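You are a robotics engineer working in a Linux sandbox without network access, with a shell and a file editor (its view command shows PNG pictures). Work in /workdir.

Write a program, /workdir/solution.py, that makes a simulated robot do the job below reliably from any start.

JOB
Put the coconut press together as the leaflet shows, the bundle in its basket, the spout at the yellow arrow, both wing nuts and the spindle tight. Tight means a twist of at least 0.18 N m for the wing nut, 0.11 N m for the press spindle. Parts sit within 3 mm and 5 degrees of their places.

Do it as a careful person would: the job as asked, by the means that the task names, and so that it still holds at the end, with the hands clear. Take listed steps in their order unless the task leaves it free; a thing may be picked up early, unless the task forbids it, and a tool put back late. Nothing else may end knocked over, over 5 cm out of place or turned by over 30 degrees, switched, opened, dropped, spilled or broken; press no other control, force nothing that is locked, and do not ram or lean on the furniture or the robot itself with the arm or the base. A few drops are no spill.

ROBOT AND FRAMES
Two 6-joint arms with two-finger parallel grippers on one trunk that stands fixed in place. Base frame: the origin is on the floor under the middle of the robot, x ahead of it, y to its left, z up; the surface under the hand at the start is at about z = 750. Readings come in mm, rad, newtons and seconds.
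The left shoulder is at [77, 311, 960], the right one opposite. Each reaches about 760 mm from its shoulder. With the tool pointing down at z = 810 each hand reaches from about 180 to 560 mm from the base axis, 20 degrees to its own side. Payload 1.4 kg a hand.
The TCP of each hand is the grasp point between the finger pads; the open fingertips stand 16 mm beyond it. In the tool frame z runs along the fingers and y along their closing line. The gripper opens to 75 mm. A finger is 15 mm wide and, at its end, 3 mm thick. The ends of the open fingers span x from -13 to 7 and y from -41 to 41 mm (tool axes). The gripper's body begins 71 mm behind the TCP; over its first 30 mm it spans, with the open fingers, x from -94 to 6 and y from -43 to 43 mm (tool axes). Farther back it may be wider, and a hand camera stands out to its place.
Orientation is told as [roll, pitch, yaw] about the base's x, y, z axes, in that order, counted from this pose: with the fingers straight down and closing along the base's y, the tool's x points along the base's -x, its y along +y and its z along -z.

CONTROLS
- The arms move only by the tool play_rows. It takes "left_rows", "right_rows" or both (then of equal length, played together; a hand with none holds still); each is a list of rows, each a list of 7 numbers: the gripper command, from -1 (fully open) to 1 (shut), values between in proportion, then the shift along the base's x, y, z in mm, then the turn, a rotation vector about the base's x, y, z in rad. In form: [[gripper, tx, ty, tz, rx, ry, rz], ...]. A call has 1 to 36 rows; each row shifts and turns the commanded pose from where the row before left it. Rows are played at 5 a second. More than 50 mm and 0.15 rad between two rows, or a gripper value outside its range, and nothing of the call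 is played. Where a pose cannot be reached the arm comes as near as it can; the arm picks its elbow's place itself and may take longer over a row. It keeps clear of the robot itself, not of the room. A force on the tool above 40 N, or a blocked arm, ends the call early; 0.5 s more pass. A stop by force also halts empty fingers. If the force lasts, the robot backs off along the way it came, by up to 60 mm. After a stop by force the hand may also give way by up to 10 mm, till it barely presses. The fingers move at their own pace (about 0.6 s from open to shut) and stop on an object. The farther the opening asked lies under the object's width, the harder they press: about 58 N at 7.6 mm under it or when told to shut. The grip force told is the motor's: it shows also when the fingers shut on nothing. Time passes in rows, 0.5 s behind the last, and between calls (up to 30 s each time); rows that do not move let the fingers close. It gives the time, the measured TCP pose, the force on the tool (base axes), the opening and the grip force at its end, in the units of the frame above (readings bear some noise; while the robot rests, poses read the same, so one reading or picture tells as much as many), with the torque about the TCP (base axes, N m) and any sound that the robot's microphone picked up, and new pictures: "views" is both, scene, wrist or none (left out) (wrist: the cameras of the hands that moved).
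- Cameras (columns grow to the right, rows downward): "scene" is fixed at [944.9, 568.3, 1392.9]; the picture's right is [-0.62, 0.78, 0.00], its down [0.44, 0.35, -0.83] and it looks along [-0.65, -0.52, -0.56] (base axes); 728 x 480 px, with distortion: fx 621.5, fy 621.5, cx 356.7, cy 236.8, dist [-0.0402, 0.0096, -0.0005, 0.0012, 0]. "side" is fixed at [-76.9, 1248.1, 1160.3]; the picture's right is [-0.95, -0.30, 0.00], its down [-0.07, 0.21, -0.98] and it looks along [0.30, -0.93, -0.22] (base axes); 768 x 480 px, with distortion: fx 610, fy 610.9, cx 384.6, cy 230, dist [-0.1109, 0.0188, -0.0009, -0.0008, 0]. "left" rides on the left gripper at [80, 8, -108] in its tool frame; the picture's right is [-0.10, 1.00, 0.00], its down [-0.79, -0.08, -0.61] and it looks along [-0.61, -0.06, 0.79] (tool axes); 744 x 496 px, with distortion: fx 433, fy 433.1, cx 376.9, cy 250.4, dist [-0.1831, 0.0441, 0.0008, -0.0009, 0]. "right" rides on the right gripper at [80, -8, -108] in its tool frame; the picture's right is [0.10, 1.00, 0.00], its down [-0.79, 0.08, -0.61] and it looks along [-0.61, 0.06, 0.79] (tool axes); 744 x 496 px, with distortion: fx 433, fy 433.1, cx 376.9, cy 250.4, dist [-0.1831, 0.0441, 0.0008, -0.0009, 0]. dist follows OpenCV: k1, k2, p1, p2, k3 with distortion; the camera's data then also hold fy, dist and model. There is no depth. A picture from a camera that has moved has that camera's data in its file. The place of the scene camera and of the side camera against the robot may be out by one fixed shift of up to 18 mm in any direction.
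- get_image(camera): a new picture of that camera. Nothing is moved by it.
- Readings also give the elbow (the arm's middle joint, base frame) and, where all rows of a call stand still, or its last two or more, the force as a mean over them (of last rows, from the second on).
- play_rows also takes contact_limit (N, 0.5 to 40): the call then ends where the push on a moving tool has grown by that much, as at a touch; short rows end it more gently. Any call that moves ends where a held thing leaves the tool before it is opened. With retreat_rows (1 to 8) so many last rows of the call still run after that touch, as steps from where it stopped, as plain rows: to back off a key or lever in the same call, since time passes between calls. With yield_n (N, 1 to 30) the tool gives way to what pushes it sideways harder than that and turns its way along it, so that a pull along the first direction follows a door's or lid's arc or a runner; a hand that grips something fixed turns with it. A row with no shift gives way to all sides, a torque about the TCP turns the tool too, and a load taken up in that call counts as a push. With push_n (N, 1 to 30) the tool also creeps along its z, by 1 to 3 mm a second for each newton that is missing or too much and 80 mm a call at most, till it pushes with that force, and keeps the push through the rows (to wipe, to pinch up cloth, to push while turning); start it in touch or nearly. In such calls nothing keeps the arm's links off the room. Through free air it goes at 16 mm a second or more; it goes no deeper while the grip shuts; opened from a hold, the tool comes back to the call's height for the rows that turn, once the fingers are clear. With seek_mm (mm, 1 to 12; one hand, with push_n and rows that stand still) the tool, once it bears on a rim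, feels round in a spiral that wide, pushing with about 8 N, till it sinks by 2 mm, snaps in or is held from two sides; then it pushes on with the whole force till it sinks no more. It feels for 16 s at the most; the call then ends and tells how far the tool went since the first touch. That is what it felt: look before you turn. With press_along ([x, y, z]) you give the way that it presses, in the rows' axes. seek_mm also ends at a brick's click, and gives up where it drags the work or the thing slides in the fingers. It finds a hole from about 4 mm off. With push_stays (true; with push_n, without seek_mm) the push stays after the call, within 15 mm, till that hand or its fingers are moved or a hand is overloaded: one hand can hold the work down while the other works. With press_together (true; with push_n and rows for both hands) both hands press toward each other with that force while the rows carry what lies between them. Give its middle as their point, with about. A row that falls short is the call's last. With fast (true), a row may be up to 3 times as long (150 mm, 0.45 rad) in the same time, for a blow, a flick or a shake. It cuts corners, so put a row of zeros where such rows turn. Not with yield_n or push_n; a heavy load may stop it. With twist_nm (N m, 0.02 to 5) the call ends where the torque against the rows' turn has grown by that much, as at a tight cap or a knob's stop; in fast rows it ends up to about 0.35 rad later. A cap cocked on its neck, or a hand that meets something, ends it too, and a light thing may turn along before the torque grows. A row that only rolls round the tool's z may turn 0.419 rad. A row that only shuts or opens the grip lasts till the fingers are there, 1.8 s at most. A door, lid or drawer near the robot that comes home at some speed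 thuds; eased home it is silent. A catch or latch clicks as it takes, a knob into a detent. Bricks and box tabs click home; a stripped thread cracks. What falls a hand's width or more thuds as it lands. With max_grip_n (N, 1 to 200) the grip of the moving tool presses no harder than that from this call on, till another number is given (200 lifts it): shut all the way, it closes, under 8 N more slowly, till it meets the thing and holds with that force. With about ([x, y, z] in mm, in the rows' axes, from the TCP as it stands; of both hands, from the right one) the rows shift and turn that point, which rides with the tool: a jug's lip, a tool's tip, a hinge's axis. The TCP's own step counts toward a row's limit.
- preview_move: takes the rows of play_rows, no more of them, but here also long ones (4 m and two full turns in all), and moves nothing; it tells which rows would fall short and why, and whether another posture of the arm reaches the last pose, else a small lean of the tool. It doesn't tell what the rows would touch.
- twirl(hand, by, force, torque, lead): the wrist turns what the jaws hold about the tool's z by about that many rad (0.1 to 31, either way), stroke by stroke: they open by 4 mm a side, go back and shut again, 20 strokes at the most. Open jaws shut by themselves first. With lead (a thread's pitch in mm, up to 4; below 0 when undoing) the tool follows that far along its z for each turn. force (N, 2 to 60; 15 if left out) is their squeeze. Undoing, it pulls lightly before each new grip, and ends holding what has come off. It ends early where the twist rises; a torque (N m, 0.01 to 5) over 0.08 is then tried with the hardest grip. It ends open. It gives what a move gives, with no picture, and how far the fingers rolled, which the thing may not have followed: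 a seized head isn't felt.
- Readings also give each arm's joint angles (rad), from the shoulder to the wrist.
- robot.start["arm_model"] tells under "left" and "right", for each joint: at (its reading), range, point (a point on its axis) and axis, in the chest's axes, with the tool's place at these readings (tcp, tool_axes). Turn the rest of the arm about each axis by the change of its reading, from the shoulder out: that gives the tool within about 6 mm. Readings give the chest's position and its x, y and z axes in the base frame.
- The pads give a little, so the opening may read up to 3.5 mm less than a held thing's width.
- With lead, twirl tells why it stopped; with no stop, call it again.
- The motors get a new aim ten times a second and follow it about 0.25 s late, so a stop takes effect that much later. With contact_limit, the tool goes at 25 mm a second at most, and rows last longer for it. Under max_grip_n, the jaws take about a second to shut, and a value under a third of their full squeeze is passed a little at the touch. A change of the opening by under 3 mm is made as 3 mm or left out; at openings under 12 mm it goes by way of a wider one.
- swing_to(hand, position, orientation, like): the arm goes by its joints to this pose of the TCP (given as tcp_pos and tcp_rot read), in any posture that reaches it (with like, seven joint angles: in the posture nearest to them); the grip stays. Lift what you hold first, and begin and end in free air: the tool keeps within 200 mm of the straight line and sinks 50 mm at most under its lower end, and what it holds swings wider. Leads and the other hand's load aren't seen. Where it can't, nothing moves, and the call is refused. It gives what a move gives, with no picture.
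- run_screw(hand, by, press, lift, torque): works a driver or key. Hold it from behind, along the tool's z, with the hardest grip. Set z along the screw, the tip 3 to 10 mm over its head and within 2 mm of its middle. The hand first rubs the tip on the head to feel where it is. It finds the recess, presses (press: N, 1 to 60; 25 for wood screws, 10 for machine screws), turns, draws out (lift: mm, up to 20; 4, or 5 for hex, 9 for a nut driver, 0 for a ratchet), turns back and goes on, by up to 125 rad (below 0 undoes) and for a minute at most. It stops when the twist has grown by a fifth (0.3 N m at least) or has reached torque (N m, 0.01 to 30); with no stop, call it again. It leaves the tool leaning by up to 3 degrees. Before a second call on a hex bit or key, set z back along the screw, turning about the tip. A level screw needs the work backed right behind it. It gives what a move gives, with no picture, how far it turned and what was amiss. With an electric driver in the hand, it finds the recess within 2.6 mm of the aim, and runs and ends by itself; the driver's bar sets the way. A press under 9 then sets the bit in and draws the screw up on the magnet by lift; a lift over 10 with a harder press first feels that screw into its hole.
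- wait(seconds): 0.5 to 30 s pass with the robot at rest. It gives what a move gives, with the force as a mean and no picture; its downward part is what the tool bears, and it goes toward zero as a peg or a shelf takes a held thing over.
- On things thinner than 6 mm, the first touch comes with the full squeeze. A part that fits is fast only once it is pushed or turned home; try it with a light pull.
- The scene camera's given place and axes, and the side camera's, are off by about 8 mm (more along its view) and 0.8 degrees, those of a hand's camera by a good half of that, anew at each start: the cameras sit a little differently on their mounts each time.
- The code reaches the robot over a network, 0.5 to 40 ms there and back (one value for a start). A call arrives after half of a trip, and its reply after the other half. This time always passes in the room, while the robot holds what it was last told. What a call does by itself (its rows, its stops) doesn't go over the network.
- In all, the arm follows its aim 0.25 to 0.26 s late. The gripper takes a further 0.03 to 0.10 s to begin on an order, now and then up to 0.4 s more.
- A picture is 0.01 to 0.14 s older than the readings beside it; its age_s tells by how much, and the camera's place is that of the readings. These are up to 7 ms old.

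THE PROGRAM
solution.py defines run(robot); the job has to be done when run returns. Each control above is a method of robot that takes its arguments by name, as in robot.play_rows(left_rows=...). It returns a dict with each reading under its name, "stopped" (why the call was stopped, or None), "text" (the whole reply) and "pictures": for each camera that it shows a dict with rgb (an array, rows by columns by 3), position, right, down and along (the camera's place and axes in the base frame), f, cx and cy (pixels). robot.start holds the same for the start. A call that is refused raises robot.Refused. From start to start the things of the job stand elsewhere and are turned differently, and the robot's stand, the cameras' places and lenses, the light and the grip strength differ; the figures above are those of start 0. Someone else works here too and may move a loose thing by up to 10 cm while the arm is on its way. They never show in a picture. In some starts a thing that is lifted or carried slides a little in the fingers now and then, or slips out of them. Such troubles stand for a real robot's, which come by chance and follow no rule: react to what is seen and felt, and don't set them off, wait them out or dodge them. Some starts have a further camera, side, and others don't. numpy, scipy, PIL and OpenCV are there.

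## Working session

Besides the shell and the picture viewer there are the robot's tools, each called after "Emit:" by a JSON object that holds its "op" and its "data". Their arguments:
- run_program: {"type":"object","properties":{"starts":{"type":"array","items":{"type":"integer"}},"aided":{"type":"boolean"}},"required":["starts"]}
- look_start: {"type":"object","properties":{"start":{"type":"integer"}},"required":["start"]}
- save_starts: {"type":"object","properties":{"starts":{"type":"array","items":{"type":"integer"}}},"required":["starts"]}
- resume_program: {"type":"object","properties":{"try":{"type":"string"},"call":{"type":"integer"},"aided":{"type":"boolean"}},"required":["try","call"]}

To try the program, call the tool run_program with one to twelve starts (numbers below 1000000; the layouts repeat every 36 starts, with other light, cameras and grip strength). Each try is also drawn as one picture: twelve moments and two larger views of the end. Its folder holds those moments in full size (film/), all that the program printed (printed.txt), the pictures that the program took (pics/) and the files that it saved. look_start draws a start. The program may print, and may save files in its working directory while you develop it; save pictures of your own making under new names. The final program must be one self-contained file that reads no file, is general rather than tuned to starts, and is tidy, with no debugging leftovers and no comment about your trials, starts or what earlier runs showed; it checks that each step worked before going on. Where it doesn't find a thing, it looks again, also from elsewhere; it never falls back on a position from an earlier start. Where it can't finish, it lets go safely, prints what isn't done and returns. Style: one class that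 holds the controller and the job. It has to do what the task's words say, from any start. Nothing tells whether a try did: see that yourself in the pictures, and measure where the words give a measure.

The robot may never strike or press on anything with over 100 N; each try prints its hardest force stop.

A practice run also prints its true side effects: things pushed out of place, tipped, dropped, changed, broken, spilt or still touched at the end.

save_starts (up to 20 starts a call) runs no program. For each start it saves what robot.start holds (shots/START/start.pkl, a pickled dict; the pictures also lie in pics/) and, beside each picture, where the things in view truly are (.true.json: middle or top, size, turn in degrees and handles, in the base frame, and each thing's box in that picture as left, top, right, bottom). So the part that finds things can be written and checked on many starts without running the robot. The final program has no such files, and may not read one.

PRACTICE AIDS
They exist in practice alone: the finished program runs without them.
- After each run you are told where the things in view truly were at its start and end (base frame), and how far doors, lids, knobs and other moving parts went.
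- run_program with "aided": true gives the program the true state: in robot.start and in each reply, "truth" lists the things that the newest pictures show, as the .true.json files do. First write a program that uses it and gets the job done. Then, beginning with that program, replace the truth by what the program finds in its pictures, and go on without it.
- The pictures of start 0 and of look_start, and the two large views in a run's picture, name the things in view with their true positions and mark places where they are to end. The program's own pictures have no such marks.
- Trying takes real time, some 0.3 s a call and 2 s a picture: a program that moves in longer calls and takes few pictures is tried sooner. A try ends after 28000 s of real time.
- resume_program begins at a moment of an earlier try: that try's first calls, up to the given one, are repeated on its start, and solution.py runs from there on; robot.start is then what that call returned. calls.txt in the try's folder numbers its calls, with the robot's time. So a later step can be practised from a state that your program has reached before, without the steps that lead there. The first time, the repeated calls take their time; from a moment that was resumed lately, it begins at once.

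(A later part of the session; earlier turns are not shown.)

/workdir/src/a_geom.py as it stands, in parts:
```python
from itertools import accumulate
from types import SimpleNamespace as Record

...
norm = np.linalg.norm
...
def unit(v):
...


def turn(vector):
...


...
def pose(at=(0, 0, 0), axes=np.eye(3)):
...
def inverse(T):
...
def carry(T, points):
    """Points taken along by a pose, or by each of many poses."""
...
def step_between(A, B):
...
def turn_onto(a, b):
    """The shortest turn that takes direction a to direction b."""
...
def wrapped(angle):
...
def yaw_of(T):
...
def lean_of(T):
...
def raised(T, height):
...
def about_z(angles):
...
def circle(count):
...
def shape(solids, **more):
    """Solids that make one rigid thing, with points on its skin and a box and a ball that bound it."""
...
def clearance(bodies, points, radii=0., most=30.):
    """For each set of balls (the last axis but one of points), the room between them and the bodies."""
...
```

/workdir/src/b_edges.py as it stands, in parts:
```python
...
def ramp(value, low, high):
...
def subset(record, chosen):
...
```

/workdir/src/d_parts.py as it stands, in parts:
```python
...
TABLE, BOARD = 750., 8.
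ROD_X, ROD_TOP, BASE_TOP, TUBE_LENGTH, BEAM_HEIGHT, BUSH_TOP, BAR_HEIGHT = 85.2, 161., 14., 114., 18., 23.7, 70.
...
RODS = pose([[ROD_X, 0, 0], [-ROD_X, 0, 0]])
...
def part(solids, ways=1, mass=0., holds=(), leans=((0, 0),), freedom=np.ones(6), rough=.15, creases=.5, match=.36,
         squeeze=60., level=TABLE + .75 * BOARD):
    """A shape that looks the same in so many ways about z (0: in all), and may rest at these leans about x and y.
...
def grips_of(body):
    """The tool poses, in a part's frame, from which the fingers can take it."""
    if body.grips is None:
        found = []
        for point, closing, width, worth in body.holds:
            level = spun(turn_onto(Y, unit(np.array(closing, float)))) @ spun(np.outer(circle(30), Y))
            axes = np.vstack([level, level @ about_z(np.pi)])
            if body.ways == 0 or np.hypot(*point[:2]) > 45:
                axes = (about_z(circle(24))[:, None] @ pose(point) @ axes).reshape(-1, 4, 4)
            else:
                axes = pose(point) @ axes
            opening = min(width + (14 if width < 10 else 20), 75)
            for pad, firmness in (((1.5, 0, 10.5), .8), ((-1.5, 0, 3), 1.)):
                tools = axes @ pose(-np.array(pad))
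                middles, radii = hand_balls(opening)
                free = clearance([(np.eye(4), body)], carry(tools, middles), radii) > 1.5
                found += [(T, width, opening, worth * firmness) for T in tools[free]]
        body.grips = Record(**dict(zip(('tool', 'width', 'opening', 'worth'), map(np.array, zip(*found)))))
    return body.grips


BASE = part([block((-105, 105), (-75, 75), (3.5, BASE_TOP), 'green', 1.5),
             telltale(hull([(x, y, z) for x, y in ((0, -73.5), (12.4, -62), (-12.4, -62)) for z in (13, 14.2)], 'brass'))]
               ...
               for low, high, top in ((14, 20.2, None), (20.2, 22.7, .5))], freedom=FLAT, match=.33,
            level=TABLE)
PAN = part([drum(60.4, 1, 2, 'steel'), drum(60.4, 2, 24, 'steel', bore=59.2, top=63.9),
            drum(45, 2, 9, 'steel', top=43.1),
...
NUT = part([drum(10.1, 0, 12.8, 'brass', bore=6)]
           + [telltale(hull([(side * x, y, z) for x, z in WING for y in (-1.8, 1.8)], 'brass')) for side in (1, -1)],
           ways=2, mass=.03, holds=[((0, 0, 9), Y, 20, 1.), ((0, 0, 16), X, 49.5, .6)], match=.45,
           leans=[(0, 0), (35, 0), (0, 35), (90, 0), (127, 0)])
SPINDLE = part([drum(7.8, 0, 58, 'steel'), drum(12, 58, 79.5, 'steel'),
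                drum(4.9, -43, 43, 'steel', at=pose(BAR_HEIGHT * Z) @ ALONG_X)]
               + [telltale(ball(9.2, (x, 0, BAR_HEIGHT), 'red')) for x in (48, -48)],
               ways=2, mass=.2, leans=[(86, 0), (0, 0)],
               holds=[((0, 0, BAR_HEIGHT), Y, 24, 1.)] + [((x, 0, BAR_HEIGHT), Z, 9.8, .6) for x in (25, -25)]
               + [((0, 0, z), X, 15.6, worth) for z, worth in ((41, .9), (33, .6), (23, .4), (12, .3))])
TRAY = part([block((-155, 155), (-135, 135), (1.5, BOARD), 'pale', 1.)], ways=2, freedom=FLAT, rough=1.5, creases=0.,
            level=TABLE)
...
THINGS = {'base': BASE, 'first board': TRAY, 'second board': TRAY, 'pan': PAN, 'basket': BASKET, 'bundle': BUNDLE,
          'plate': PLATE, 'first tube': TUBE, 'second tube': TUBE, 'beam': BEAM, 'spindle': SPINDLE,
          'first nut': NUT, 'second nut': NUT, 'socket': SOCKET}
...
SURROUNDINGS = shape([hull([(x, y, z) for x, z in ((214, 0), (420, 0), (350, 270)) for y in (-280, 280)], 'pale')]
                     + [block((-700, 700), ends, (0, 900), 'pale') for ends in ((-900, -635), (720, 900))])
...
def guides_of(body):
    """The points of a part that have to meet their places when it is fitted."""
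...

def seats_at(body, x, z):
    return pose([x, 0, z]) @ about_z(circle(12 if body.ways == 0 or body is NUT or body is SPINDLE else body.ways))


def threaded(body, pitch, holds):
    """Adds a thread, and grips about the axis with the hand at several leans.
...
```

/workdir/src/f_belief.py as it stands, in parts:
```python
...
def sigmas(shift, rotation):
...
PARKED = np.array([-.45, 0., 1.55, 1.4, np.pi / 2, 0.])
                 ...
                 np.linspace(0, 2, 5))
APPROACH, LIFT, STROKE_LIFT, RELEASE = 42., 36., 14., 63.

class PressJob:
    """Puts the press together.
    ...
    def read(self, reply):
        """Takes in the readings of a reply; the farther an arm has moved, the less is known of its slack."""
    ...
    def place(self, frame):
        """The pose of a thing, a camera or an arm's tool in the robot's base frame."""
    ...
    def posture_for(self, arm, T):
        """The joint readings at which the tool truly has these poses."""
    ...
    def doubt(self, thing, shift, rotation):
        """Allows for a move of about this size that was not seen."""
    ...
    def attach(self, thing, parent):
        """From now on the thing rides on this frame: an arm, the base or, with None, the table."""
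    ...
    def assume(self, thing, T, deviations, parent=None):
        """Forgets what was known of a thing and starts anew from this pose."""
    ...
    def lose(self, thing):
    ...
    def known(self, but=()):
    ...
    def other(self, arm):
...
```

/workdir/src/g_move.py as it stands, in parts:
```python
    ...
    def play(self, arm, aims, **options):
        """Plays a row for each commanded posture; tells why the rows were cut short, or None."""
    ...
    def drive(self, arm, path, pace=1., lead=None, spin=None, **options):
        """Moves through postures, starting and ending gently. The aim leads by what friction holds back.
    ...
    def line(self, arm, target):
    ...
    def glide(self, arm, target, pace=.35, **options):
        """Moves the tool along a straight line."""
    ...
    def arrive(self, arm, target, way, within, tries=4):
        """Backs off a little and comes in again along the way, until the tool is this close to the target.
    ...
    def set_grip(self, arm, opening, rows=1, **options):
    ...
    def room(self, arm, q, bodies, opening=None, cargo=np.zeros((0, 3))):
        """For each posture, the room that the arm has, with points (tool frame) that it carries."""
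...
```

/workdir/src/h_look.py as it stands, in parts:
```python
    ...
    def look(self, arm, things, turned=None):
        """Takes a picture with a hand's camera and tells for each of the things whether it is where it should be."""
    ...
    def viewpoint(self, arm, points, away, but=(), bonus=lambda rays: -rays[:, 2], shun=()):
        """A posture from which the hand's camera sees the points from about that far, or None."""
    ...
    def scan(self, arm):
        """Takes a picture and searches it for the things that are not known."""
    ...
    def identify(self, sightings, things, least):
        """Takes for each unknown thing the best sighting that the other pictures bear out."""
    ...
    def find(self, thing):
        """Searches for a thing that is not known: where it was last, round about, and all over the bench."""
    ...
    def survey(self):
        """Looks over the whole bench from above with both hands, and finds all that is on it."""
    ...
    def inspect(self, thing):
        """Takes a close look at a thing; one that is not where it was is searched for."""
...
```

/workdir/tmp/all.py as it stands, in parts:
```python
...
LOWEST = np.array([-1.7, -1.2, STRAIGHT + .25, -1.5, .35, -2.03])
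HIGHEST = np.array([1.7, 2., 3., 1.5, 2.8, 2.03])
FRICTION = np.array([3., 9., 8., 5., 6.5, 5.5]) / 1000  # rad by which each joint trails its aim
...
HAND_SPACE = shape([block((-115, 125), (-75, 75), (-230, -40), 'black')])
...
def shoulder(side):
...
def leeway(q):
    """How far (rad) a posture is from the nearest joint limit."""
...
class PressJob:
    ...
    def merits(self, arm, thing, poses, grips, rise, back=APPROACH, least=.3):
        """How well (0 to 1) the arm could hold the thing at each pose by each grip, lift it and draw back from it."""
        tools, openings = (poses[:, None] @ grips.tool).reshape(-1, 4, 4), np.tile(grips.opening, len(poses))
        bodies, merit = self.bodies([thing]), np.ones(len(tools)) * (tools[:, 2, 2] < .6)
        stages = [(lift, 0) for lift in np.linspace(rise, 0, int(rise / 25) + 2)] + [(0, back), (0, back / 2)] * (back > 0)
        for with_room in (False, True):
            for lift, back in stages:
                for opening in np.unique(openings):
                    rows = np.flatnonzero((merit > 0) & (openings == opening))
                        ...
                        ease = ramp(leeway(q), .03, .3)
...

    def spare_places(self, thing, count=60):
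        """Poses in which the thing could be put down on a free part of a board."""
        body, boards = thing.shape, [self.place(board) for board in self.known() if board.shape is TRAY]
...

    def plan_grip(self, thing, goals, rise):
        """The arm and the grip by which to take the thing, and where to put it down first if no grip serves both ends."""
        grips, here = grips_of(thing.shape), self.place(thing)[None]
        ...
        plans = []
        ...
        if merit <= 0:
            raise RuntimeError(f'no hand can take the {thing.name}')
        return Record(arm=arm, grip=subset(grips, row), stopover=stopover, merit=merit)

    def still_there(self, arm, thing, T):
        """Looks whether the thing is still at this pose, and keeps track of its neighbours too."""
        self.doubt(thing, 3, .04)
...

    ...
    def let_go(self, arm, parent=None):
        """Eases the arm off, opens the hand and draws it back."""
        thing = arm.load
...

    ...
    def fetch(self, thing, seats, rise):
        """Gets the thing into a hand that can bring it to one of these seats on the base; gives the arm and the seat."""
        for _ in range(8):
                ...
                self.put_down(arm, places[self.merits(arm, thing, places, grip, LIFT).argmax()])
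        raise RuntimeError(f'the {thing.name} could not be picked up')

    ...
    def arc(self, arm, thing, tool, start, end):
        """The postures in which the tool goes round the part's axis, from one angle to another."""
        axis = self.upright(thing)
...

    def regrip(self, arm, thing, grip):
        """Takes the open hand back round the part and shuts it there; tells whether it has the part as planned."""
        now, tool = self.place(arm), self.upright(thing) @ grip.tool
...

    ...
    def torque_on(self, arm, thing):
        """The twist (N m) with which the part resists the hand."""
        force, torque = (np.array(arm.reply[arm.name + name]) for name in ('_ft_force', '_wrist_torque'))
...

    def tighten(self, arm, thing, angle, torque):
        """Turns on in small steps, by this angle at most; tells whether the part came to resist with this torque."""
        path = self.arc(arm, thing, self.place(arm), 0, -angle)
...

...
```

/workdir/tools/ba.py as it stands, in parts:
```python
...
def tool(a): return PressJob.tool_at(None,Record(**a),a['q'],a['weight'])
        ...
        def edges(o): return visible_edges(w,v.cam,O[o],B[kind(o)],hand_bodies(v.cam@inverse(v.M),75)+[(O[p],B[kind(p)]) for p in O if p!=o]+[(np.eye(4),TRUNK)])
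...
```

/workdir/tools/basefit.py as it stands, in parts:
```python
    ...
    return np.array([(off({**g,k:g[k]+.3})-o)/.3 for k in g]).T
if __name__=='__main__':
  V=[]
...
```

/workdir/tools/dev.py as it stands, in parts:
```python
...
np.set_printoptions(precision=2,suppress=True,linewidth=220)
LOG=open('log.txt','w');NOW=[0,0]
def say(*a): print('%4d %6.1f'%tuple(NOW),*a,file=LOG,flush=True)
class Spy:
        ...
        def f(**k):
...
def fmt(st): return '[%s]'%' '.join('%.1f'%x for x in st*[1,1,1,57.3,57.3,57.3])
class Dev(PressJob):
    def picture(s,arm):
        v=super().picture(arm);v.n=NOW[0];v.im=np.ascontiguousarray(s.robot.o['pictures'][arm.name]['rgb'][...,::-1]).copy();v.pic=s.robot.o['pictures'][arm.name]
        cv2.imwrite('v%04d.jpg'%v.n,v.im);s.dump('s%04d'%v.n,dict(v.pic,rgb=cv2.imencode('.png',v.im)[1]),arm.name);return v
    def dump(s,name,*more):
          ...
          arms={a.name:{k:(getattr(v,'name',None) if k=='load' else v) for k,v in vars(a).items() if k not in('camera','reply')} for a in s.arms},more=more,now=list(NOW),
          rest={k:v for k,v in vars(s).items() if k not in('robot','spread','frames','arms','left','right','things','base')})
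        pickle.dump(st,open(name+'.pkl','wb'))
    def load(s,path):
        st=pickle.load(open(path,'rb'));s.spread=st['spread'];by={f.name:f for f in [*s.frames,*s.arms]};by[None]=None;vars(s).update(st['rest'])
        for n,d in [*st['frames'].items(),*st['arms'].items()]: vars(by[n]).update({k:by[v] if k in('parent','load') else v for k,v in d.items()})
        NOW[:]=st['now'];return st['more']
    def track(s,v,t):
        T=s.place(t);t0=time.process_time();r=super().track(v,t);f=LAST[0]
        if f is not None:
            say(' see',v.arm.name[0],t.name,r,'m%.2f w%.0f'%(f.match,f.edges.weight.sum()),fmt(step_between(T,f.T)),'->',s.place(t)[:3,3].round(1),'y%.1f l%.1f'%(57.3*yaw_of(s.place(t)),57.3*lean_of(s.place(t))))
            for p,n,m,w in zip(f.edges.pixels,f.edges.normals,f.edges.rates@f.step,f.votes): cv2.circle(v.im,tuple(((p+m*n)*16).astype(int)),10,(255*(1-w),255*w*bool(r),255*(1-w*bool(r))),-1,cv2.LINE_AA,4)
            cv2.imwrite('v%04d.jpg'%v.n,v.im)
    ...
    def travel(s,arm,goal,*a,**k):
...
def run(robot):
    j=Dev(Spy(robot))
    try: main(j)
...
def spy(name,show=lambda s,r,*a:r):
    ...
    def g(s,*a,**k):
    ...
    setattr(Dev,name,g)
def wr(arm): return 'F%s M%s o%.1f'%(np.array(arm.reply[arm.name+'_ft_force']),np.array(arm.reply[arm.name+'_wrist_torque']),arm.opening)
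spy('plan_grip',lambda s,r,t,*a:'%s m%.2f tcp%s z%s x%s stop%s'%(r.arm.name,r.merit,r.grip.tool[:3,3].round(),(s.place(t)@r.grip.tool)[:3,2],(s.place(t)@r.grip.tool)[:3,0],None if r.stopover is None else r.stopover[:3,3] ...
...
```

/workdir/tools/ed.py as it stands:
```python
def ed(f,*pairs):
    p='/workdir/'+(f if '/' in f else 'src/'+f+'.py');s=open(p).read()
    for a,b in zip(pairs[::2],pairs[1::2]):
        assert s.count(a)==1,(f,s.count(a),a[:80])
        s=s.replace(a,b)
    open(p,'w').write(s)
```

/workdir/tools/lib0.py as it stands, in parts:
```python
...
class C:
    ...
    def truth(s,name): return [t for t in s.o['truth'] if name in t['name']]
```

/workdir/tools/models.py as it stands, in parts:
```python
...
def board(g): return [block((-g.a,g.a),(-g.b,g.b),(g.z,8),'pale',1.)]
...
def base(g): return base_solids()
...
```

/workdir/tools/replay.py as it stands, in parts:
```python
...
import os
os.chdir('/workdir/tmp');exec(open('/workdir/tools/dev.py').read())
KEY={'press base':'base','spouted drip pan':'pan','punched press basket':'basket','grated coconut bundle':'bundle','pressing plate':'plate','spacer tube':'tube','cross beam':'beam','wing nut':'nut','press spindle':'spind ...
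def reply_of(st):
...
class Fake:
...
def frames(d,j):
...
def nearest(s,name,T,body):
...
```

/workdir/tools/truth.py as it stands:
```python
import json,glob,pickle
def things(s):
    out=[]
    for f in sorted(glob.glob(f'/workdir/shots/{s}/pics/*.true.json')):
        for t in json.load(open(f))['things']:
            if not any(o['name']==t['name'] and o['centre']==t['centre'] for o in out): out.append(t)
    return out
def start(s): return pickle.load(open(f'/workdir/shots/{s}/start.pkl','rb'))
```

```bash
cd /workdir && cat > src/i_grasp.py <<'E'

    # ------------------------------------------------------------ taking and putting down

    def merits(self, arm, thing, poses, grips, rise, widest=RELEASE, back=APPROACH, least=.3):
        """How well (0 to 1) the arm could hold the thing at each pose by each grip, lift it and draw back from it."""
        tools = (poses[:, None] @ grips.tool).reshape(-1, 4, 4)
        openings = np.tile(np.minimum(grips.opening, widest), len(poses))
        bodies, merit = self.bodies([thing]), 1. * (tools[:, 2, 2] < .6)
        stages = [(lift, 0) for lift in np.linspace(rise, 0, int(rise / 25) + 2)] + [(0, back), (0, back / 2)] * (back > 0)
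        for with_room, (lift, back), opening in product((False, True), stages, np.unique(openings)):
            rows = np.flatnonzero((merit > 0) & (openings == opening))
            for some in np.array_split(rows, len(rows) // 1000 + 1) if len(rows) else ():
                q = self.posture_for(arm, raised(tools[some], lift) @ pose(-back * Z))
                ease = ramp(self.room(arm, q, bodies, opening), least, 4) if with_room else ramp(leeway(q), .03, .3)
                merit[some] = np.minimum(merit[some], ease)
        return (merit * ramp(-tools[:, 2, 2], -.6, 1.)).reshape(len(poses), len(grips.tool))

    def spare_places(self, thing, count=80):
        """Poses in which the thing could be put down on a free part of a board."""
        body, boards = thing.shape, [self.place(board) for board in self.things.values() if board.shape is TRAY]
        spots = self.dice.uniform(-1, 1, (5 * count, 3)) * (TRAY.half - body.half[0] - 8) * [1, 1, 0] + BOARD * Z
        poses = np.array(boards)[self.dice.integers(len(boards), size=len(spots))] @ pose(spots)
        rest = pose(-carry(body.rests[0], body.middle) * [1, 1, 0]) @ body.rests[0]
        poses = poses @ about_z(self.dice.uniform(0, 2 * np.pi, len(spots))) @ rest
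        others = [(T, other) for T, other in self.bodies([thing]) + self.bounds if other is not TRAY]
        return poses[clearance(others, carry(poses, body.skin)) > 15][:count]

    def plan_grip(self, thing, goals, rise, lift, enough):
        """The arm and the grip by which to take the thing, and where to put it down first if no grip serves both ends."""
        grips, here = grips_of(thing.shape), self.place(thing)[None]
        taking = [self.merits(arm, thing, here, grips, lift, 75)[0] * grips.worth for arm in self.arms]

        def best(arm, merit, count, poses, rise):
            rows = np.argsort(-merit * self.dice.uniform(.3, 1, len(merit)))[:np.clip(np.count_nonzero(merit), 1, count)]
            both = merit[rows] * self.merits(arm, thing, poses, subset(grips, rows), rise)
            return both.max(1), rows[both.argmax(1)]

        plans = [Record(merit=merit, arm=arm, row=row, stopover=None) for arm, merits in zip(self.arms, taking)
                 for merit, row in zip(*best(arm, merits, 500, goals, rise))]
        if max(plan.merit for plan in plans) < enough:
            places = self.spare_places(thing)
            onward = np.max([best(arm, self.merits(arm, thing, goals, grips, rise).max(0) * grips.worth, 120, places,
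                                  LIFT)[0] for arm in self.arms], 0)
            plans += [Record(merit=.5 * min(merit, onward[k] + .01 * merit), arm=arm, row=row, stopover=places[k])
                      for arm, merits in zip(self.arms, taking)
                      for k, (merit, row) in enumerate(zip(*best(arm, merits, 60, places, LIFT)))]
        plan = max(plans, key=lambda plan: plan.merit)
        if plan.merit <= 0:
            raise RuntimeError(f'no hand can take the {thing.name}')
        plan.grip = subset(grips, plan.row)
        return plan

    def still_there(self, arm, thing, T):
        """Looks whether the thing is still at this pose, and keeps track of its neighbours too."""
        self.doubt(thing, 3, .04)
        if self.look(arm, self.known([thing]) + [thing])[-1] is False:
            self.lose(thing)
        step = step_between(T, self.place(thing))
        return thing.credit > 0 and norm(step[:3]) < 10 and norm(step[3:]) < .25

    def take(self, arm, thing, grip):
        """Shuts the hand on the thing; tells whether it has it."""
        self.park(self.other(arm))
        planned, arm.grip = self.place(thing), grip.opening
        if self.travel(arm, self.posture_for(arm, planned @ grip.tool @ pose(-APPROACH * Z))):
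            return False
        if not self.still_there(arm, thing, planned):
            return False
        self.glide(arm, self.place(thing) @ grip.tool)
        self.doubt(thing, 1, .02)
        there = self.look(arm, [thing])[0] is not False
        if there and self.miss(arm, self.place(thing) @ grip.tool) > 2.5:
            self.glide(arm, self.place(thing) @ grip.tool)
        if there and self.miss(arm, self.place(thing) @ grip.tool) < 7:
            self.set_grip(arm, 0, 4, max_grip_n=thing.shape.squeeze)
            if max(grip.width - 6, .3 * grip.width) < arm.opening < grip.opening - 9:
                self.attach(thing, arm)
                arm.held, arm.gape = arm.opening, grip.opening
                return True
        self.draw_back(arm, grip.opening)
        distrust(thing.shape, grip)
        return False

    def check_load(self, arm):
        """Looks how the load sits in the fingers."""
        thing, view = arm.load, self.picture(arm)
        for shift, rotation in ((2, .06), (6, .25)):
            self.doubt(thing, shift, rotation)
            if self.track(view, thing):
                break

    def draw_back(self, arm, opening):
        self.set_grip(arm, opening)
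        self.glide(arm, self.place(arm) @ pose(-APPROACH * Z))

    def let_go(self, arm, parent=None):
        """Eases the arm off, opens the hand and draws it back."""
        thing = arm.load
        self.play(arm, np.tile(arm.q + np.clip(arm.aim - arm.q, -FRICTION / 2, FRICTION / 2), (2, 1)))
        self.attach(thing, parent)
        self.draw_back(arm, min(arm.gape, RELEASE))
        self.doubt(thing, 1.5, .03)

    def held_merits(self, arm, poses, rise):
        """The merits of the present grip for bringing the load to each of these poses."""
        grip = Record(tool=inverse(arm.load.T)[None], opening=np.array([arm.gape]))
        return self.merits(arm, arm.load, poses, grip, rise, least=-3)[:, 0]

    def bring(self, arm, T):
        """Carries the load to this pose; tells whether it got there."""
        cut = self.travel(arm, np.clip(self.posture_for(arm, T @ inverse(arm.load.T)), LOWEST, HIGHEST))
        self.check_load(arm)
        return cut is None

    def put_down(self, arm, T=None):
        """Sets the load down on a board: at this pose if the grip allows it, or else wherever it does."""
        thing = arm.load
        if T is None or self.held_merits(arm, T[None], LIFT)[0] <= 0:
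            places = self.spare_places(thing, 200)
            T = places[self.held_merits(arm, places, LIFT).argmax()]
        if self.bring(arm, raised(T, LIFT)):
            self.glide(arm, raised(T, -3.) @ inverse(thing.T), .25)
            self.let_go(arm)
            self.doubt(thing, 3, .1)
            self.look(arm, [thing])

    def park(self, arm):
        if norm(arm.q - PARKED) > .15:
            self.travel(arm, PARKED)

    def fetch(self, thing, seats, rise):
        """Gets the thing into a hand that can bring it to one of these seats on the base; gives the arm and the seat."""
        enough = .1
        for _ in range(10):
            arm = thing.parent
            if arm not in self.arms:
                self.inspect(thing)
                lift = rise if thing.parent is self.base else LIFT
                plan = self.plan_grip(thing, self.place(self.base) @ seats, rise, lift, enough)
                arm = plan.arm
                if not self.take(arm, thing, plan.grip):
                    continue
                self.glide(arm, raised(self.place(arm), lift))
                self.check_load(arm)
                if plan.stopover is not None:
                    self.put_down(arm, plan.stopover)
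                    enough /= 5
                    continue
            merits = self.held_merits(arm, self.place(self.base) @ seats, rise)
            if merits.max() > 0:
                return arm, seats[merits.argmax()]
            self.put_down(arm)
        raise RuntimeError(f'the {thing.name} could not be picked up')
E
cat > src/j_fit.py <<'E'

    # ------------------------------------------------------------ fitting parts

    def press_parts(self):
        return [self.base] + [thing for thing in self.known() if thing.parent is self.base]

    def watch(self, arm, points, sweep):
        """Brings the other hand's camera to where it sees these points from the side, clear of these tool poses."""
        watcher, own = self.other(arm), unit(points.mean(0) - self.place(arm.camera)[:3, 3])
        shun = [(T, HAND_SPACE) for T in sweep]
        q = self.viewpoint(watcher, points, 190 + .5 * norm(np.ptp(points, axis=0)), self.press_parts() + [arm.load],
                           lambda rays: -1.5 * (rays @ own) ** 2 - 2 * (rays[:, 2] + .45) ** 2, shun)
        if q is not None:
            watcher.grip = 75.
            self.travel(watcher, q)

    def look_twice(self, arm, shift, rotation):
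        """Looks with both cameras at the press and at the load, which may have slid by about so much."""
        self.doubt(arm.load, shift, rotation)
        self.doubt(self.base, .3, .003)
        seen = [self.look(viewer, self.press_parts() + [arm.load], arm.load if viewer is arm else None)
                for viewer in (arm, self.other(arm))]
        if self.base.credit <= 0:
            raise InterruptedError
        if not (seen[0][-1] or seen[1][-1]):
            self.check_load(arm)

    def hover(self, arm, seat, height, within):
        """Holds the load this high over its seat on the base, as both cameras see it."""
        for _ in range(5):
            self.look_twice(arm, .4, .01)
            target = raised(self.place(self.base) @ seat, height) @ inverse(arm.load.T)
            miss = self.miss(arm, target)
            if miss > 4:
                self.glide(arm, target, .3)
            self.arrive(arm, target, -Z, within, 6)
            if miss < 2.5:
                break

    def offset(self, thing, seat):
        """How far the thing is from a seat on the base: sideways, and upward."""
        T = inverse(self.place(self.base) @ seat) @ self.place(thing)
        return norm(T[:2, 3]), T[2, 3]

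    def lower(self, arm, by, pace):
        """Goes straight on down with the same lead of the aim."""
        self.drive(arm, self.line(arm, raised(self.place(arm), -by)), pace, arm.aim - arm.q)

    def set_in(self, arm, seat, step):
        """Lines the load up and lowers it; lets go if it has gone home, and else lifts it again."""
        thing, top = arm.load, step.hovers[-1]
        for height in step.hovers:
            self.hover(arm, seat, height, step.within)
        self.lower(arm, min(top + 4, 16), .1)
        for _ in range(4):
            height = self.offset(thing, seat)[1]
            if 1 < height < max(top - 8, 4):
                self.lower(arm, height + 4, .3)
        self.look_twice(arm, 1.5, .03)
        aside, height = self.offset(thing, seat)
        if aside < 2.5 and height < 2.5:
            self.let_go(arm, self.base)
            for viewer in self.arms:
                self.look(viewer, self.press_parts(), thing)
        else:
            self.glide(arm, raised(self.place(arm), step.hovers[0] + 10 - height))

    def sits(self, step):
        """Whether a step's part is believed to be in its place."""
        thing = self.things[step.name]
        T = inverse(self.place(self.base) @ step.seats[0]) @ self.place(thing)
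        return (thing.parent is self.base and norm(T[:2, 3]) < 3 and T[2, 3] < 3.5 and lean_of(T) < step.lean
                and (thing.shape.ways != 1 or abs(yaw_of(T)) < .06))

    def fit(self, step):
        """Puts a step's part in its place."""
        thing, rise = self.things[step.name], step.hovers[0] + 14
        arm, seat = self.fetch(thing, step.seats, rise)
        goal = self.place(self.base) @ seat
        if self.bring(arm, raised(goal, rise)):
            self.watch(arm, carry(raised(goal, rise - 18), guides_of(thing.shape)),
                       raised(goal, np.linspace(0, rise, 3)) @ inverse(thing.T))
            for _ in range(4):
                if arm.load:
                    self.set_in(arm, seat, step)
E
cat > src/k_screw.py <<'E'

    # ------------------------------------------------------------ screwing

    def upright(self, thing):
        T = self.place(thing)
        return pose(T[:3, 3]) @ about_z(yaw_of(T))

    def plan_stroke(self, arm, thing, T):
        """The grip from which the arm can turn a part at this pose farthest, and how far."""
        grips = thing.shape.twists
        merit = self.merits(arm, thing, T @ about_z(np.arange(30) * -.13), grips, STROKE_LIFT, back=0, least=-3)
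        merit = np.minimum.accumulate(merit * (merit > .27)) ** .2
        best = np.argmax(merit.sum(0) * grips.worth)
        return subset(grips, best), .13 * max(np.count_nonzero(merit[:, best]) - 1, 0)

    def arc(self, arm, thing, tool, start, end):
        """The postures in which the tool goes round the part's axis, from one angle to another."""
        axis = self.upright(thing)
        angles = np.linspace(start, end, int(abs(end - start) / .06) + 2)
        q = self.posture_for(arm, axis @ about_z(angles) @ inverse(axis) @ tool)
        return np.clip(q[leeway(q) >= min(.02, leeway(q).max())], LOWEST, HIGHEST)

    def turned_since(self, arm, T):
        """The angle by which the tool has gone clockwise since it had this pose."""
        return 2 - wrapped(yaw_of(self.place(arm) @ inverse(T)) + 2)

    def regrip(self, arm, thing, grip):
        """Takes the open hand back round the part and shuts it there; tells whether it has the part as planned."""
        now, planned = self.place(arm), self.upright(thing)
        above, arm.grip = raised(planned @ grip.tool, STROKE_LIFT), grip.opening
        if norm((now - above)[:3, 3]) > 40:
            self.park(self.other(arm))
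            if self.travel(arm, self.posture_for(arm, above)):
                return False
        else:
            back = self.arc(arm, thing, above, -self.turned_since(arm, above), 0)
            self.drive(arm, np.vstack([self.line(arm, raised(now, above[2, 3] - now[2, 3])), back]), .16, spin=2.5)
        self.doubt(thing, [.1, .1, .4], [.005, .005, .1])
        self.doubt(self.base, .3, .003)
        seen = self.look(arm, [self.base, self.things['beam'], thing], thing)[-1]
        thing.credit -= 0 if seen else .3
        if min(thing.credit, self.base.credit) <= 0:
            raise InterruptedError
        if not seen or abs(yaw_of(inverse(planned) @ self.upright(thing))) > .2:
            return False
        self.glide(arm, self.upright(thing) @ grip.tool, .3, spin=1)
        self.set_grip(arm, 0, max_grip_n=200)
        return -4 < arm.opening - grip.width < 3

    def torque_on(self, arm, thing):
        """The twist (N m) with which the part resists the hand."""
        force, torque = (np.array(self.reply[arm.name + name]) for name in ('_ft_force', '_wrist_torque'))
        return torque[2] + np.cross((self.place(arm) - self.place(thing))[:3, 3], force)[2] / 1000

    def tighten(self, arm, thing, angle, torque):
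        """Turns on in small steps, by this angle at most; tells whether the part came to resist with this torque."""
        felt = [0.]
        for q in self.arc(arm, thing, self.place(arm), 0, -angle)[1:]:
            if np.mean(felt[-2:]) > torque or (len(felt) > 5 and max(felt) < .12) or self.play(arm, np.tile(q, (2, 1))):
                break
            felt.append(self.torque_on(arm, thing))
        self.play(arm, np.linspace(arm.aim, arm.q, 3)[1:])
        return np.mean(felt[-2:]) > torque

    def stroke(self, arm, thing, angle, step):
        """Turns the part in the fingers clockwise, slowly when it is nearly down; tells whether it got tight."""
        start = self.place(arm)
        far = thing.T[2, 3] > step.tight + 1.2 + .6 * thing.shape.pitch
        tight = self.drive(arm, self.arc(arm, thing, raised(start, -1.5), 0, -angle), spin=2.2 if far else .9,
                           twist_nm=.25 if far else .14)
        tight = 'torque' in str(tight) and self.tighten(
            arm, thing, np.clip(angle - self.turned_since(arm, start) + .1, .1, 1.), step.torque)
        turned = self.turned_since(arm, start)
        thing.T = raised(thing.T, -turned / (2 * np.pi) * thing.shape.pitch) @ about_z(-turned)
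        return tight

    def screw(self, step):
        """Runs a part down its thread stroke by stroke; tells whether it got tight where it should."""
        thing = self.things[step.name]
        arm = max(self.arms, key=lambda arm: sum(self.plan_stroke(arm, thing, T)[1]
                                                 for T in self.upright(thing) @ about_z(circle(8)[:4])))
        for _ in range(70):
            grip, angle = self.plan_stroke(arm, thing, self.upright(thing))
            if angle == 0:
                return False
            tight = self.regrip(arm, thing, grip) and self.stroke(arm, thing, angle, step)
            self.set_grip(arm, grip.opening)
            if tight and thing.T[2, 3] < step.tight + 2 * thing.shape.pitch:
                self.draw_back(arm, grip.opening)
                return True
        return False
E
cat > src/l_job.py <<'E'

    # ------------------------------------------------------------ the steps in their order

    def pull_base_near(self):
        """If a rod is too far off to have a nut turned on it, slides the base along the line of its rods."""
        self.find(self.base)
        poses = self.place(self.base) @ pose(np.outer(sorted(np.arange(-130, 131, 5), key=abs), X))
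        rods = carry(poses, RODS[:, :3, 3])
        reach = np.min([norm((rods - shoulder(arm.side))[..., :2], axis=-1) for arm in self.arms], 0).max(1)
        if reach[0] < SCREWING_REACH + 15 or any(arm.load for arm in self.arms):
            return
        self.inspect(self.base)
        free = clearance(self.bodies(self.press_parts()), carry(poses, BASE.skin))
        goal = poses[np.argmin(np.maximum(reach, SCREWING_REACH) + 1000 * (free < min(4, free[0])))]
        plan = self.plan_grip(self.base, goal[None], 0, 0, 0)
        if norm((goal - poses[0])[:3, 3]) > 10 and self.take(plan.arm, self.base, plan.grip):
            for _ in range(2):
                left = (goal - self.place(self.base))[:3, 3] * [1, 1, 0]
                if norm(left) > 6:
                    self.glide(plan.arm, pose(left + 10 * unit(left) + 22 * Z) @ self.place(plan.arm), .25)
            self.let_go(plan.arm)
            T = self.place(self.base)
            self.assume(self.base, pose([*T[:2, 3], TABLE]) @ about_z(yaw_of(T)), sigmas([6, 6, .1], [.001, .001, .1]))
            self.inspect(self.base)

    def do_step(self, step):
        thing = self.things[step.name]
        for _ in range(7):
            try:
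                self.pull_base_near()
                if thing.parent is self.base:
                    thing.credit = 1.
                    self.inspect(thing)
                if not self.sits(step):
                    self.fit(step)
                if self.sits(step) and (not step.torque or self.screw(step)):
                    return
            except InterruptedError:
                continue
        raise RuntimeError(f'the {thing.name} does not ' + ('get tight' if self.sits(step) else 'go into its place'))

    def stand_clear(self):
        for arm in self.arms:
            with suppress(InterruptedError):
                if arm.load:
                    self.put_down(arm)
            self.park(arm)

    def run(self):
        steps = list(STEPS)
        try:
            self.survey()
            while steps:
                self.do_step(steps[0])
                steps.pop(0)
        except (RuntimeError, self.robot.Refused) as trouble:
            print(f'Stopped because {trouble}. Not done: ' + ', '.join(step.name for step in steps) + '.')
        self.stand_clear()


def run(robot):
    PressJob(robot).run()
E
cd tools && python3 - <<'E'
from ed import ed
ed('a_geom',"from itertools import accumulate\n","from contextlib import suppress\nfrom itertools import accumulate, product\n")
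ed('f_belief',"RELEASE = 42., 36., 14., 63.","RELEASE, SCREWING_REACH = 42., 36., 14., 63., 575.")
ed('d_parts','''def seats_at(body, x, z):
    return pose([x, 0, z]) @ about_z(circle(12 if body.ways == 0 or body is NUT or body is SPINDLE else body.ways))


''','',"""BASE = part(""",'''def distrust(body, grip):
    """Lowers the worth of a grip that has failed, and of those like it."""
    change = body.grips.tool - grip.tool
    body.grips.worth[(norm(change[:, :3, 3], axis=1) < 12) & (norm(change[:, :3, 2], axis=1) < .45)] *= .5


BASE = part(''',"            level=TABLE)\nPAN","            level=TABLE, holds=[((x, 0, 112), Y, 10, 1.) for x in (ROD_X, -ROD_X)])\nPAN",
"if body.ways == 0 or np.hypot(*point[:2]) > 45:","if body.ways == 0 or point[1] > 45:",
"opening = min(width + (14 if width < 10 else 20), 75)","opening = min(width + (14 if width < 10 else 20), 75)")
open('/workdir/src/d_parts.py','a').write('''

def job_step(name, x, z, hovers, within, lean=.07, tight=0., torque=0.):
    """A part, where it comes to rest on the base, the heights over that at which it is lined up, and how closely.

    A threaded part then runs down to the height tight, and is turned till the hand feels this torque (N m)."""
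    ways = THINGS[name].ways if THINGS[name].ways and not torque else 12
    return Record(name=name, seats=pose([x, 0, z]) @ about_z(circle(ways)), hovers=hovers, within=within, lean=lean,
                  tight=tight, torque=torque)


STEPS = [job_step('pan', 0, 15, [12], .8), job_step('basket', 0, 18, [25], .8),
         job_step('bundle', 0, 24, [74, 7], 1., lean=.3), job_step('plate', 0, 76, [21], .7),
         job_step('first tube', ROD_X, 14.5, [150.5], .5), job_step('second tube', -ROD_X, 14.5, [150.5], .5),
         job_step('beam', 0, 128.5, [36.5], .6),
         job_step('first nut', ROD_X, 155.5, [9.5], .5, lean=.25, tight=147, torque=.42),
         job_step('second nut', -ROD_X, 155.5, [9.5], .5, lean=.25, tight=147, torque=.42),
         job_step('spindle', 0, 150, [7], .6, lean=.15, tight=131, torque=.36)]
''')
ed('tools/dev.py',"def track(s,v,t):","def track(s,v,t,new=False):","r=super().track(v,t);f=LAST[0]","LAST[0]=None;r=super().track(v,t,new);f=LAST[0]",
"say(' see',v.arm.name[0],t.name,r,'m%.2f w%.0f'%(f.match,f.edges.weight.sum())","say('  NEW' if new else ' see',v.arm.name[0],t.name,r,'m%.2f w%.0f t%.2f'%(f.match,f.edges.weight.sum(),f.telltale)",
"            for p,n,m,w in zip(","            if not hasattr(v,'im'): v.n=v.picture['n'];v.im=cv2.imread('v%04d.jpg'%v.n)\n            for p,n,m,w in zip(",
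"v.n=NOW[0];","v.n=v.picture['n']=NOW[0];",
"'things','base')})","'things','base','reply','bounds')},bounds=[(T,[n for n in('UNSURVEYED','SURROUNDINGS','PEG') if globals()[n] is b][0]) for T,b in s.bounds])",
"vars(s).update(st['rest'])","vars(s).update(st['rest']);s.bounds=[(T,globals()[n]) for T,n in st['bounds']]")
s=open('dev.py').read()
s=s[:s.index('def wr(arm)')]+'''J=[None]
def wr(arm): return 'F%s M%s o%.1f'%(np.array(J[0].reply[arm.name+'_ft_force']),np.array(J[0].reply[arm.name+'_wrist_torque']),arm.opening)
def rel(s,t): return fmt(step_between(np.eye(4),inverse(s.place(s.base))@s.place(t))*[1,1,1,0,0,0])[:-13]+'] y%.1f l%.1f'%(57.3*yaw_of(inverse(s.place(s.base))@s.place(t)),57.3*lean_of(s.place(t)))
spy('plan_grip',lambda s,r,t,*a:'%s m%.2f tcp%s z%s x%s stop%s'%(r.arm.name,r.merit,r.grip.tool[:3,3].round(),(s.place(t)@r.grip.tool)[:3,2],(s.place(t)@r.grip.tool)[:3,0],None if r.stopover is None else r.stopover[:3,3].round()))
spy('take',lambda s,r,arm,t,g:(r,wr(arm),r and fmt(step_between(inverse(g.tool),t.T))))
spy('check_load',lambda s,r,arm:'lean %.1f o%.1f'%(57.3*lean_of(s.place(arm.load)),arm.opening))
spy('lower',lambda s,r,arm,by,*a:'%.1f %s rel%s'%(by,wr(arm),rel(s,arm.load)))
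spy('hover',lambda s,r,arm,*a:rel(s,arm.load))
spy('set_in',lambda s,r,arm,seat,st:('HELD' if arm.load else 'released',rel(s,s.things[st.name])))
spy('regrip',lambda s,r,arm,t,g:'%s yaw %.0f lean %.0f o%.1f %s %s'%(r,57.3*yaw_of(g.tool),57.3*np.arccos(-g.tool[2,2]),arm.opening,fmt(step_between(s.upright(t)@g.tool,s.place(arm))),rel(s,t)))
spy('stroke',lambda s,r,arm,t,a,*m:'%s %.0f %s'%(r,57.3*a,wr(arm)))
spy('torque_on',lambda s,r,arm,t:'%.2f o%.1f'%(r,arm.opening))
spy('tighten');spy('screw');spy('lose');spy('put_down');spy('survey',lambda s,r:[t.name for t in s.things.values() if t.credit<=0])
spy('scan',lambda s,r,arm:len(r))
_do=Dev.do_step
def do_step(s,st):
    say('=====',st.name);s.dump('cp_'+st.name);_do(s,st)
Dev.do_step=do_step
'''
s=s.replace("j=Dev(Spy(robot))","j=J[0]=Dev(Spy(robot))")
open('dev.py','w').write(s)
E
cat > sv.py <<'E'
from replay import *
def report(s,j):
    o=''
    for t in j.things.values():
        if t.credit<=0: o+=' | %s MISSING'%t.name;continue
        if t.name=='socket':
            tb=sorted([np.array(x['centre']) for x in truth.things(s%36) if x['name']=='spacer tube'],key=lambda c:-c[1]);d,y=(norm((tb[1]+(tb[1]-tb[0])*95/60-t.T[:3,3])[:2]),0) if len(tb)>1 else (0,0)
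        else: d,y=nearest(s,t.name,j.place(t),t.shape)
        if d>10 or abs(y)>6 or t.credit<.9: o+=' | %s d%.0f y%.0f c%.1f'%(t.name,d,y,t.credit)
    return o
if __name__=='__main__':
  for d in sys.argv[1:]:
    s=int(d.split('start')[1]);j=J[0]=Dev(Fake(s));j.dump=lambda *a:0;S=[];t0=time.time()
    for n,arm in frames(d,j): NOW[0]=n;S+=j.scan(arm)
    t1=time.time();boards=[t for t in j.things.values() if t.shape is TRAY];j.identify(S,[j.base]+boards,.45)
    right, left = sorted((j.place(board)[:3, 3] for board in boards), key=lambda point: point[1])
    j.bounds = [(pose((left + right) / 2, turn(turn_onto(Y, unit(left - right)) * Z)), SURROUNDINGS)]
    j.identify(S,j.things.values(),.5);print(s,'%.0f+%.0fs'%(t1-t0,time.time()-t1),report(s,j),flush=True)
    Dev.dump(j,'/workdir/tmp/belief%d'%s)
E
export OMP_NUM_THREADS=1 OPENBLAS_NUM_THREADS=1; timeout 550 python3 sv.py /workdir/runs/023_start{0,1,2,3,4,5,6,7,8,9,10,11}
```

```text
0 30+3s  | second nut d4 y0 c0.0Traceback (most recent call last):
  File "/workdir/tools/sv.py", line 19, in <module>
    Dev.dump(j,'/workdir/tmp/belief%d'%s)
    ~~~~~~~~^^^^^^^^^^^^^^^^^^^^^^^^^^^^^
  File "<string>", line 32, in dump
_pickle.PicklingError: Can't pickle <function <lambda> at 0x7f579acb8040>: attribute lookup <lambda> on __main__ failed
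```

```bash
cd /workdir/tools && sed -i "s/    Dev.dump(j,/    del j.dump;Dev.dump(j,/" sv.py && sed -i "s#^LOG=open('log.txt','w')#LOG=open(os.environ.get('LOGF','log.txt'),'w')#" dev.py && sed -i "s#os.chdir('/workdir/tmp')#D='/workdir/tmp/'+os.environ.get('WD','w0');os.makedirs(D,exist_ok=True);os.chdir(D)#" replay.py && sed -i '1i import os;os.environ["OMP_NUM_THREADS"]=os.environ["OPENBLAS_NUM_THREADS"]="1"' env.py; (WD=w0 python3 sv.py /workdir/runs/023_start{0,1,2,3,4,5} > ../tmp/o0 2>&1 &  WD=w1 python3 sv.py /workdir/runs/023_start{6,7,8,9,10,11} > ../tmp/o1 2>&1; wait); cat ../tmp/o0 ../tmp/o1; cat ../tmp/w[01]/log.txt | grep -E " False " | cut -c1-120 | head -70
```

```text
0 30+3s  | second nut d4 y0 c0.0
1 24+3s  | first nut d2 y-0 c0.3 | second nut d3 y-0 c0.8
2 24+3s  | base d20 y1 c1.0 | first board d18 y0 c1.0 | second board d12 y-1 c1.0 | pan d24 y1 c1.0 | basket d12 y0 c1.0 | plate d12 y0 c1.0 | first tube d21 y0 c1.0 | second tube d22 y0 c0.9 | beam d18 y0 c1.0 | spindle d26 y-1 c0.7 | first nut d17 y1 c1.0 | second nut d17 y1 c0.7 | socket d20 y0 c1.0
3 24+3s  | second nut d2 y1 c0.3
4 24+3s  | second board d29 y89 c1.0 | bundle MISSING | first nut d2 y-1 c0.7
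5 23+3s  | second nut d2 y-1 c0.2
6 30+3s  | bundle d11 y0 c1.0 | plate d10 y0 c1.0 | first tube d11 y0 c1.0 | second tube d10 y0 c1.0
7 24+3s  | first nut d2 y0 c0.7 | second nut d3 y1 c0.7
8 25+3s  | first tube d7 y0 c0.5 | second tube MISSING | second nut d2 y-1 c0.3 | socket MISSING
9 24+3s  | second nut d5 y0 c0.9
10 25+3s  | first tube d48 y0 c1.0 | second nut MISSING | socket d6 y0 c0.9
11 23+3s 
```

```bash
cd /workdir && wc -l src/* && ls tmp tmp/w0 | head -40; wc -l tmp/w?/log.txt; cat tmp/w[01]/log.txt | grep -aE "False" | cut -c1-120 | head -50
```

```text
  288 src/a_geom.py
  191 src/b_edges.py
  124 src/c_hand.py
  141 src/d_parts.py
   91 src/e_search.py
  151 src/f_belief.py
  129 src/g_move.py
  207 src/h_look.py
  153 src/i_grasp.py
   85 src/j_fit.py
   91 src/k_screw.py
   62 src/l_job.py
 1713 total
tmp:
a.png
all.py
b.png
belief0.pkl
belief1.pkl
belief10.pkl
belief11.pkl
belief2.pkl
belief3.pkl
belief4.pkl
belief5.pkl
belief6.pkl
belief7.pkl
belief8.pkl
belief9.pkl
log.txt
m.png
o0
o1
scenes0.jpg
scenes1.jpg
scenes2.jpg
v0001.jpg
v0002.jpg
v0005.jpg
v0007.jpg
v0009.jpg
v0011.jpg
v0014.jpg
v0017.jpg
v0019.jpg
v0021.jpg
w0
w1

tmp/w0:
log.txt
v0001.jpg
v0002.jpg
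  59 tmp/w0/log.txt
  59 tmp/w1/log.txt
 118 total
```

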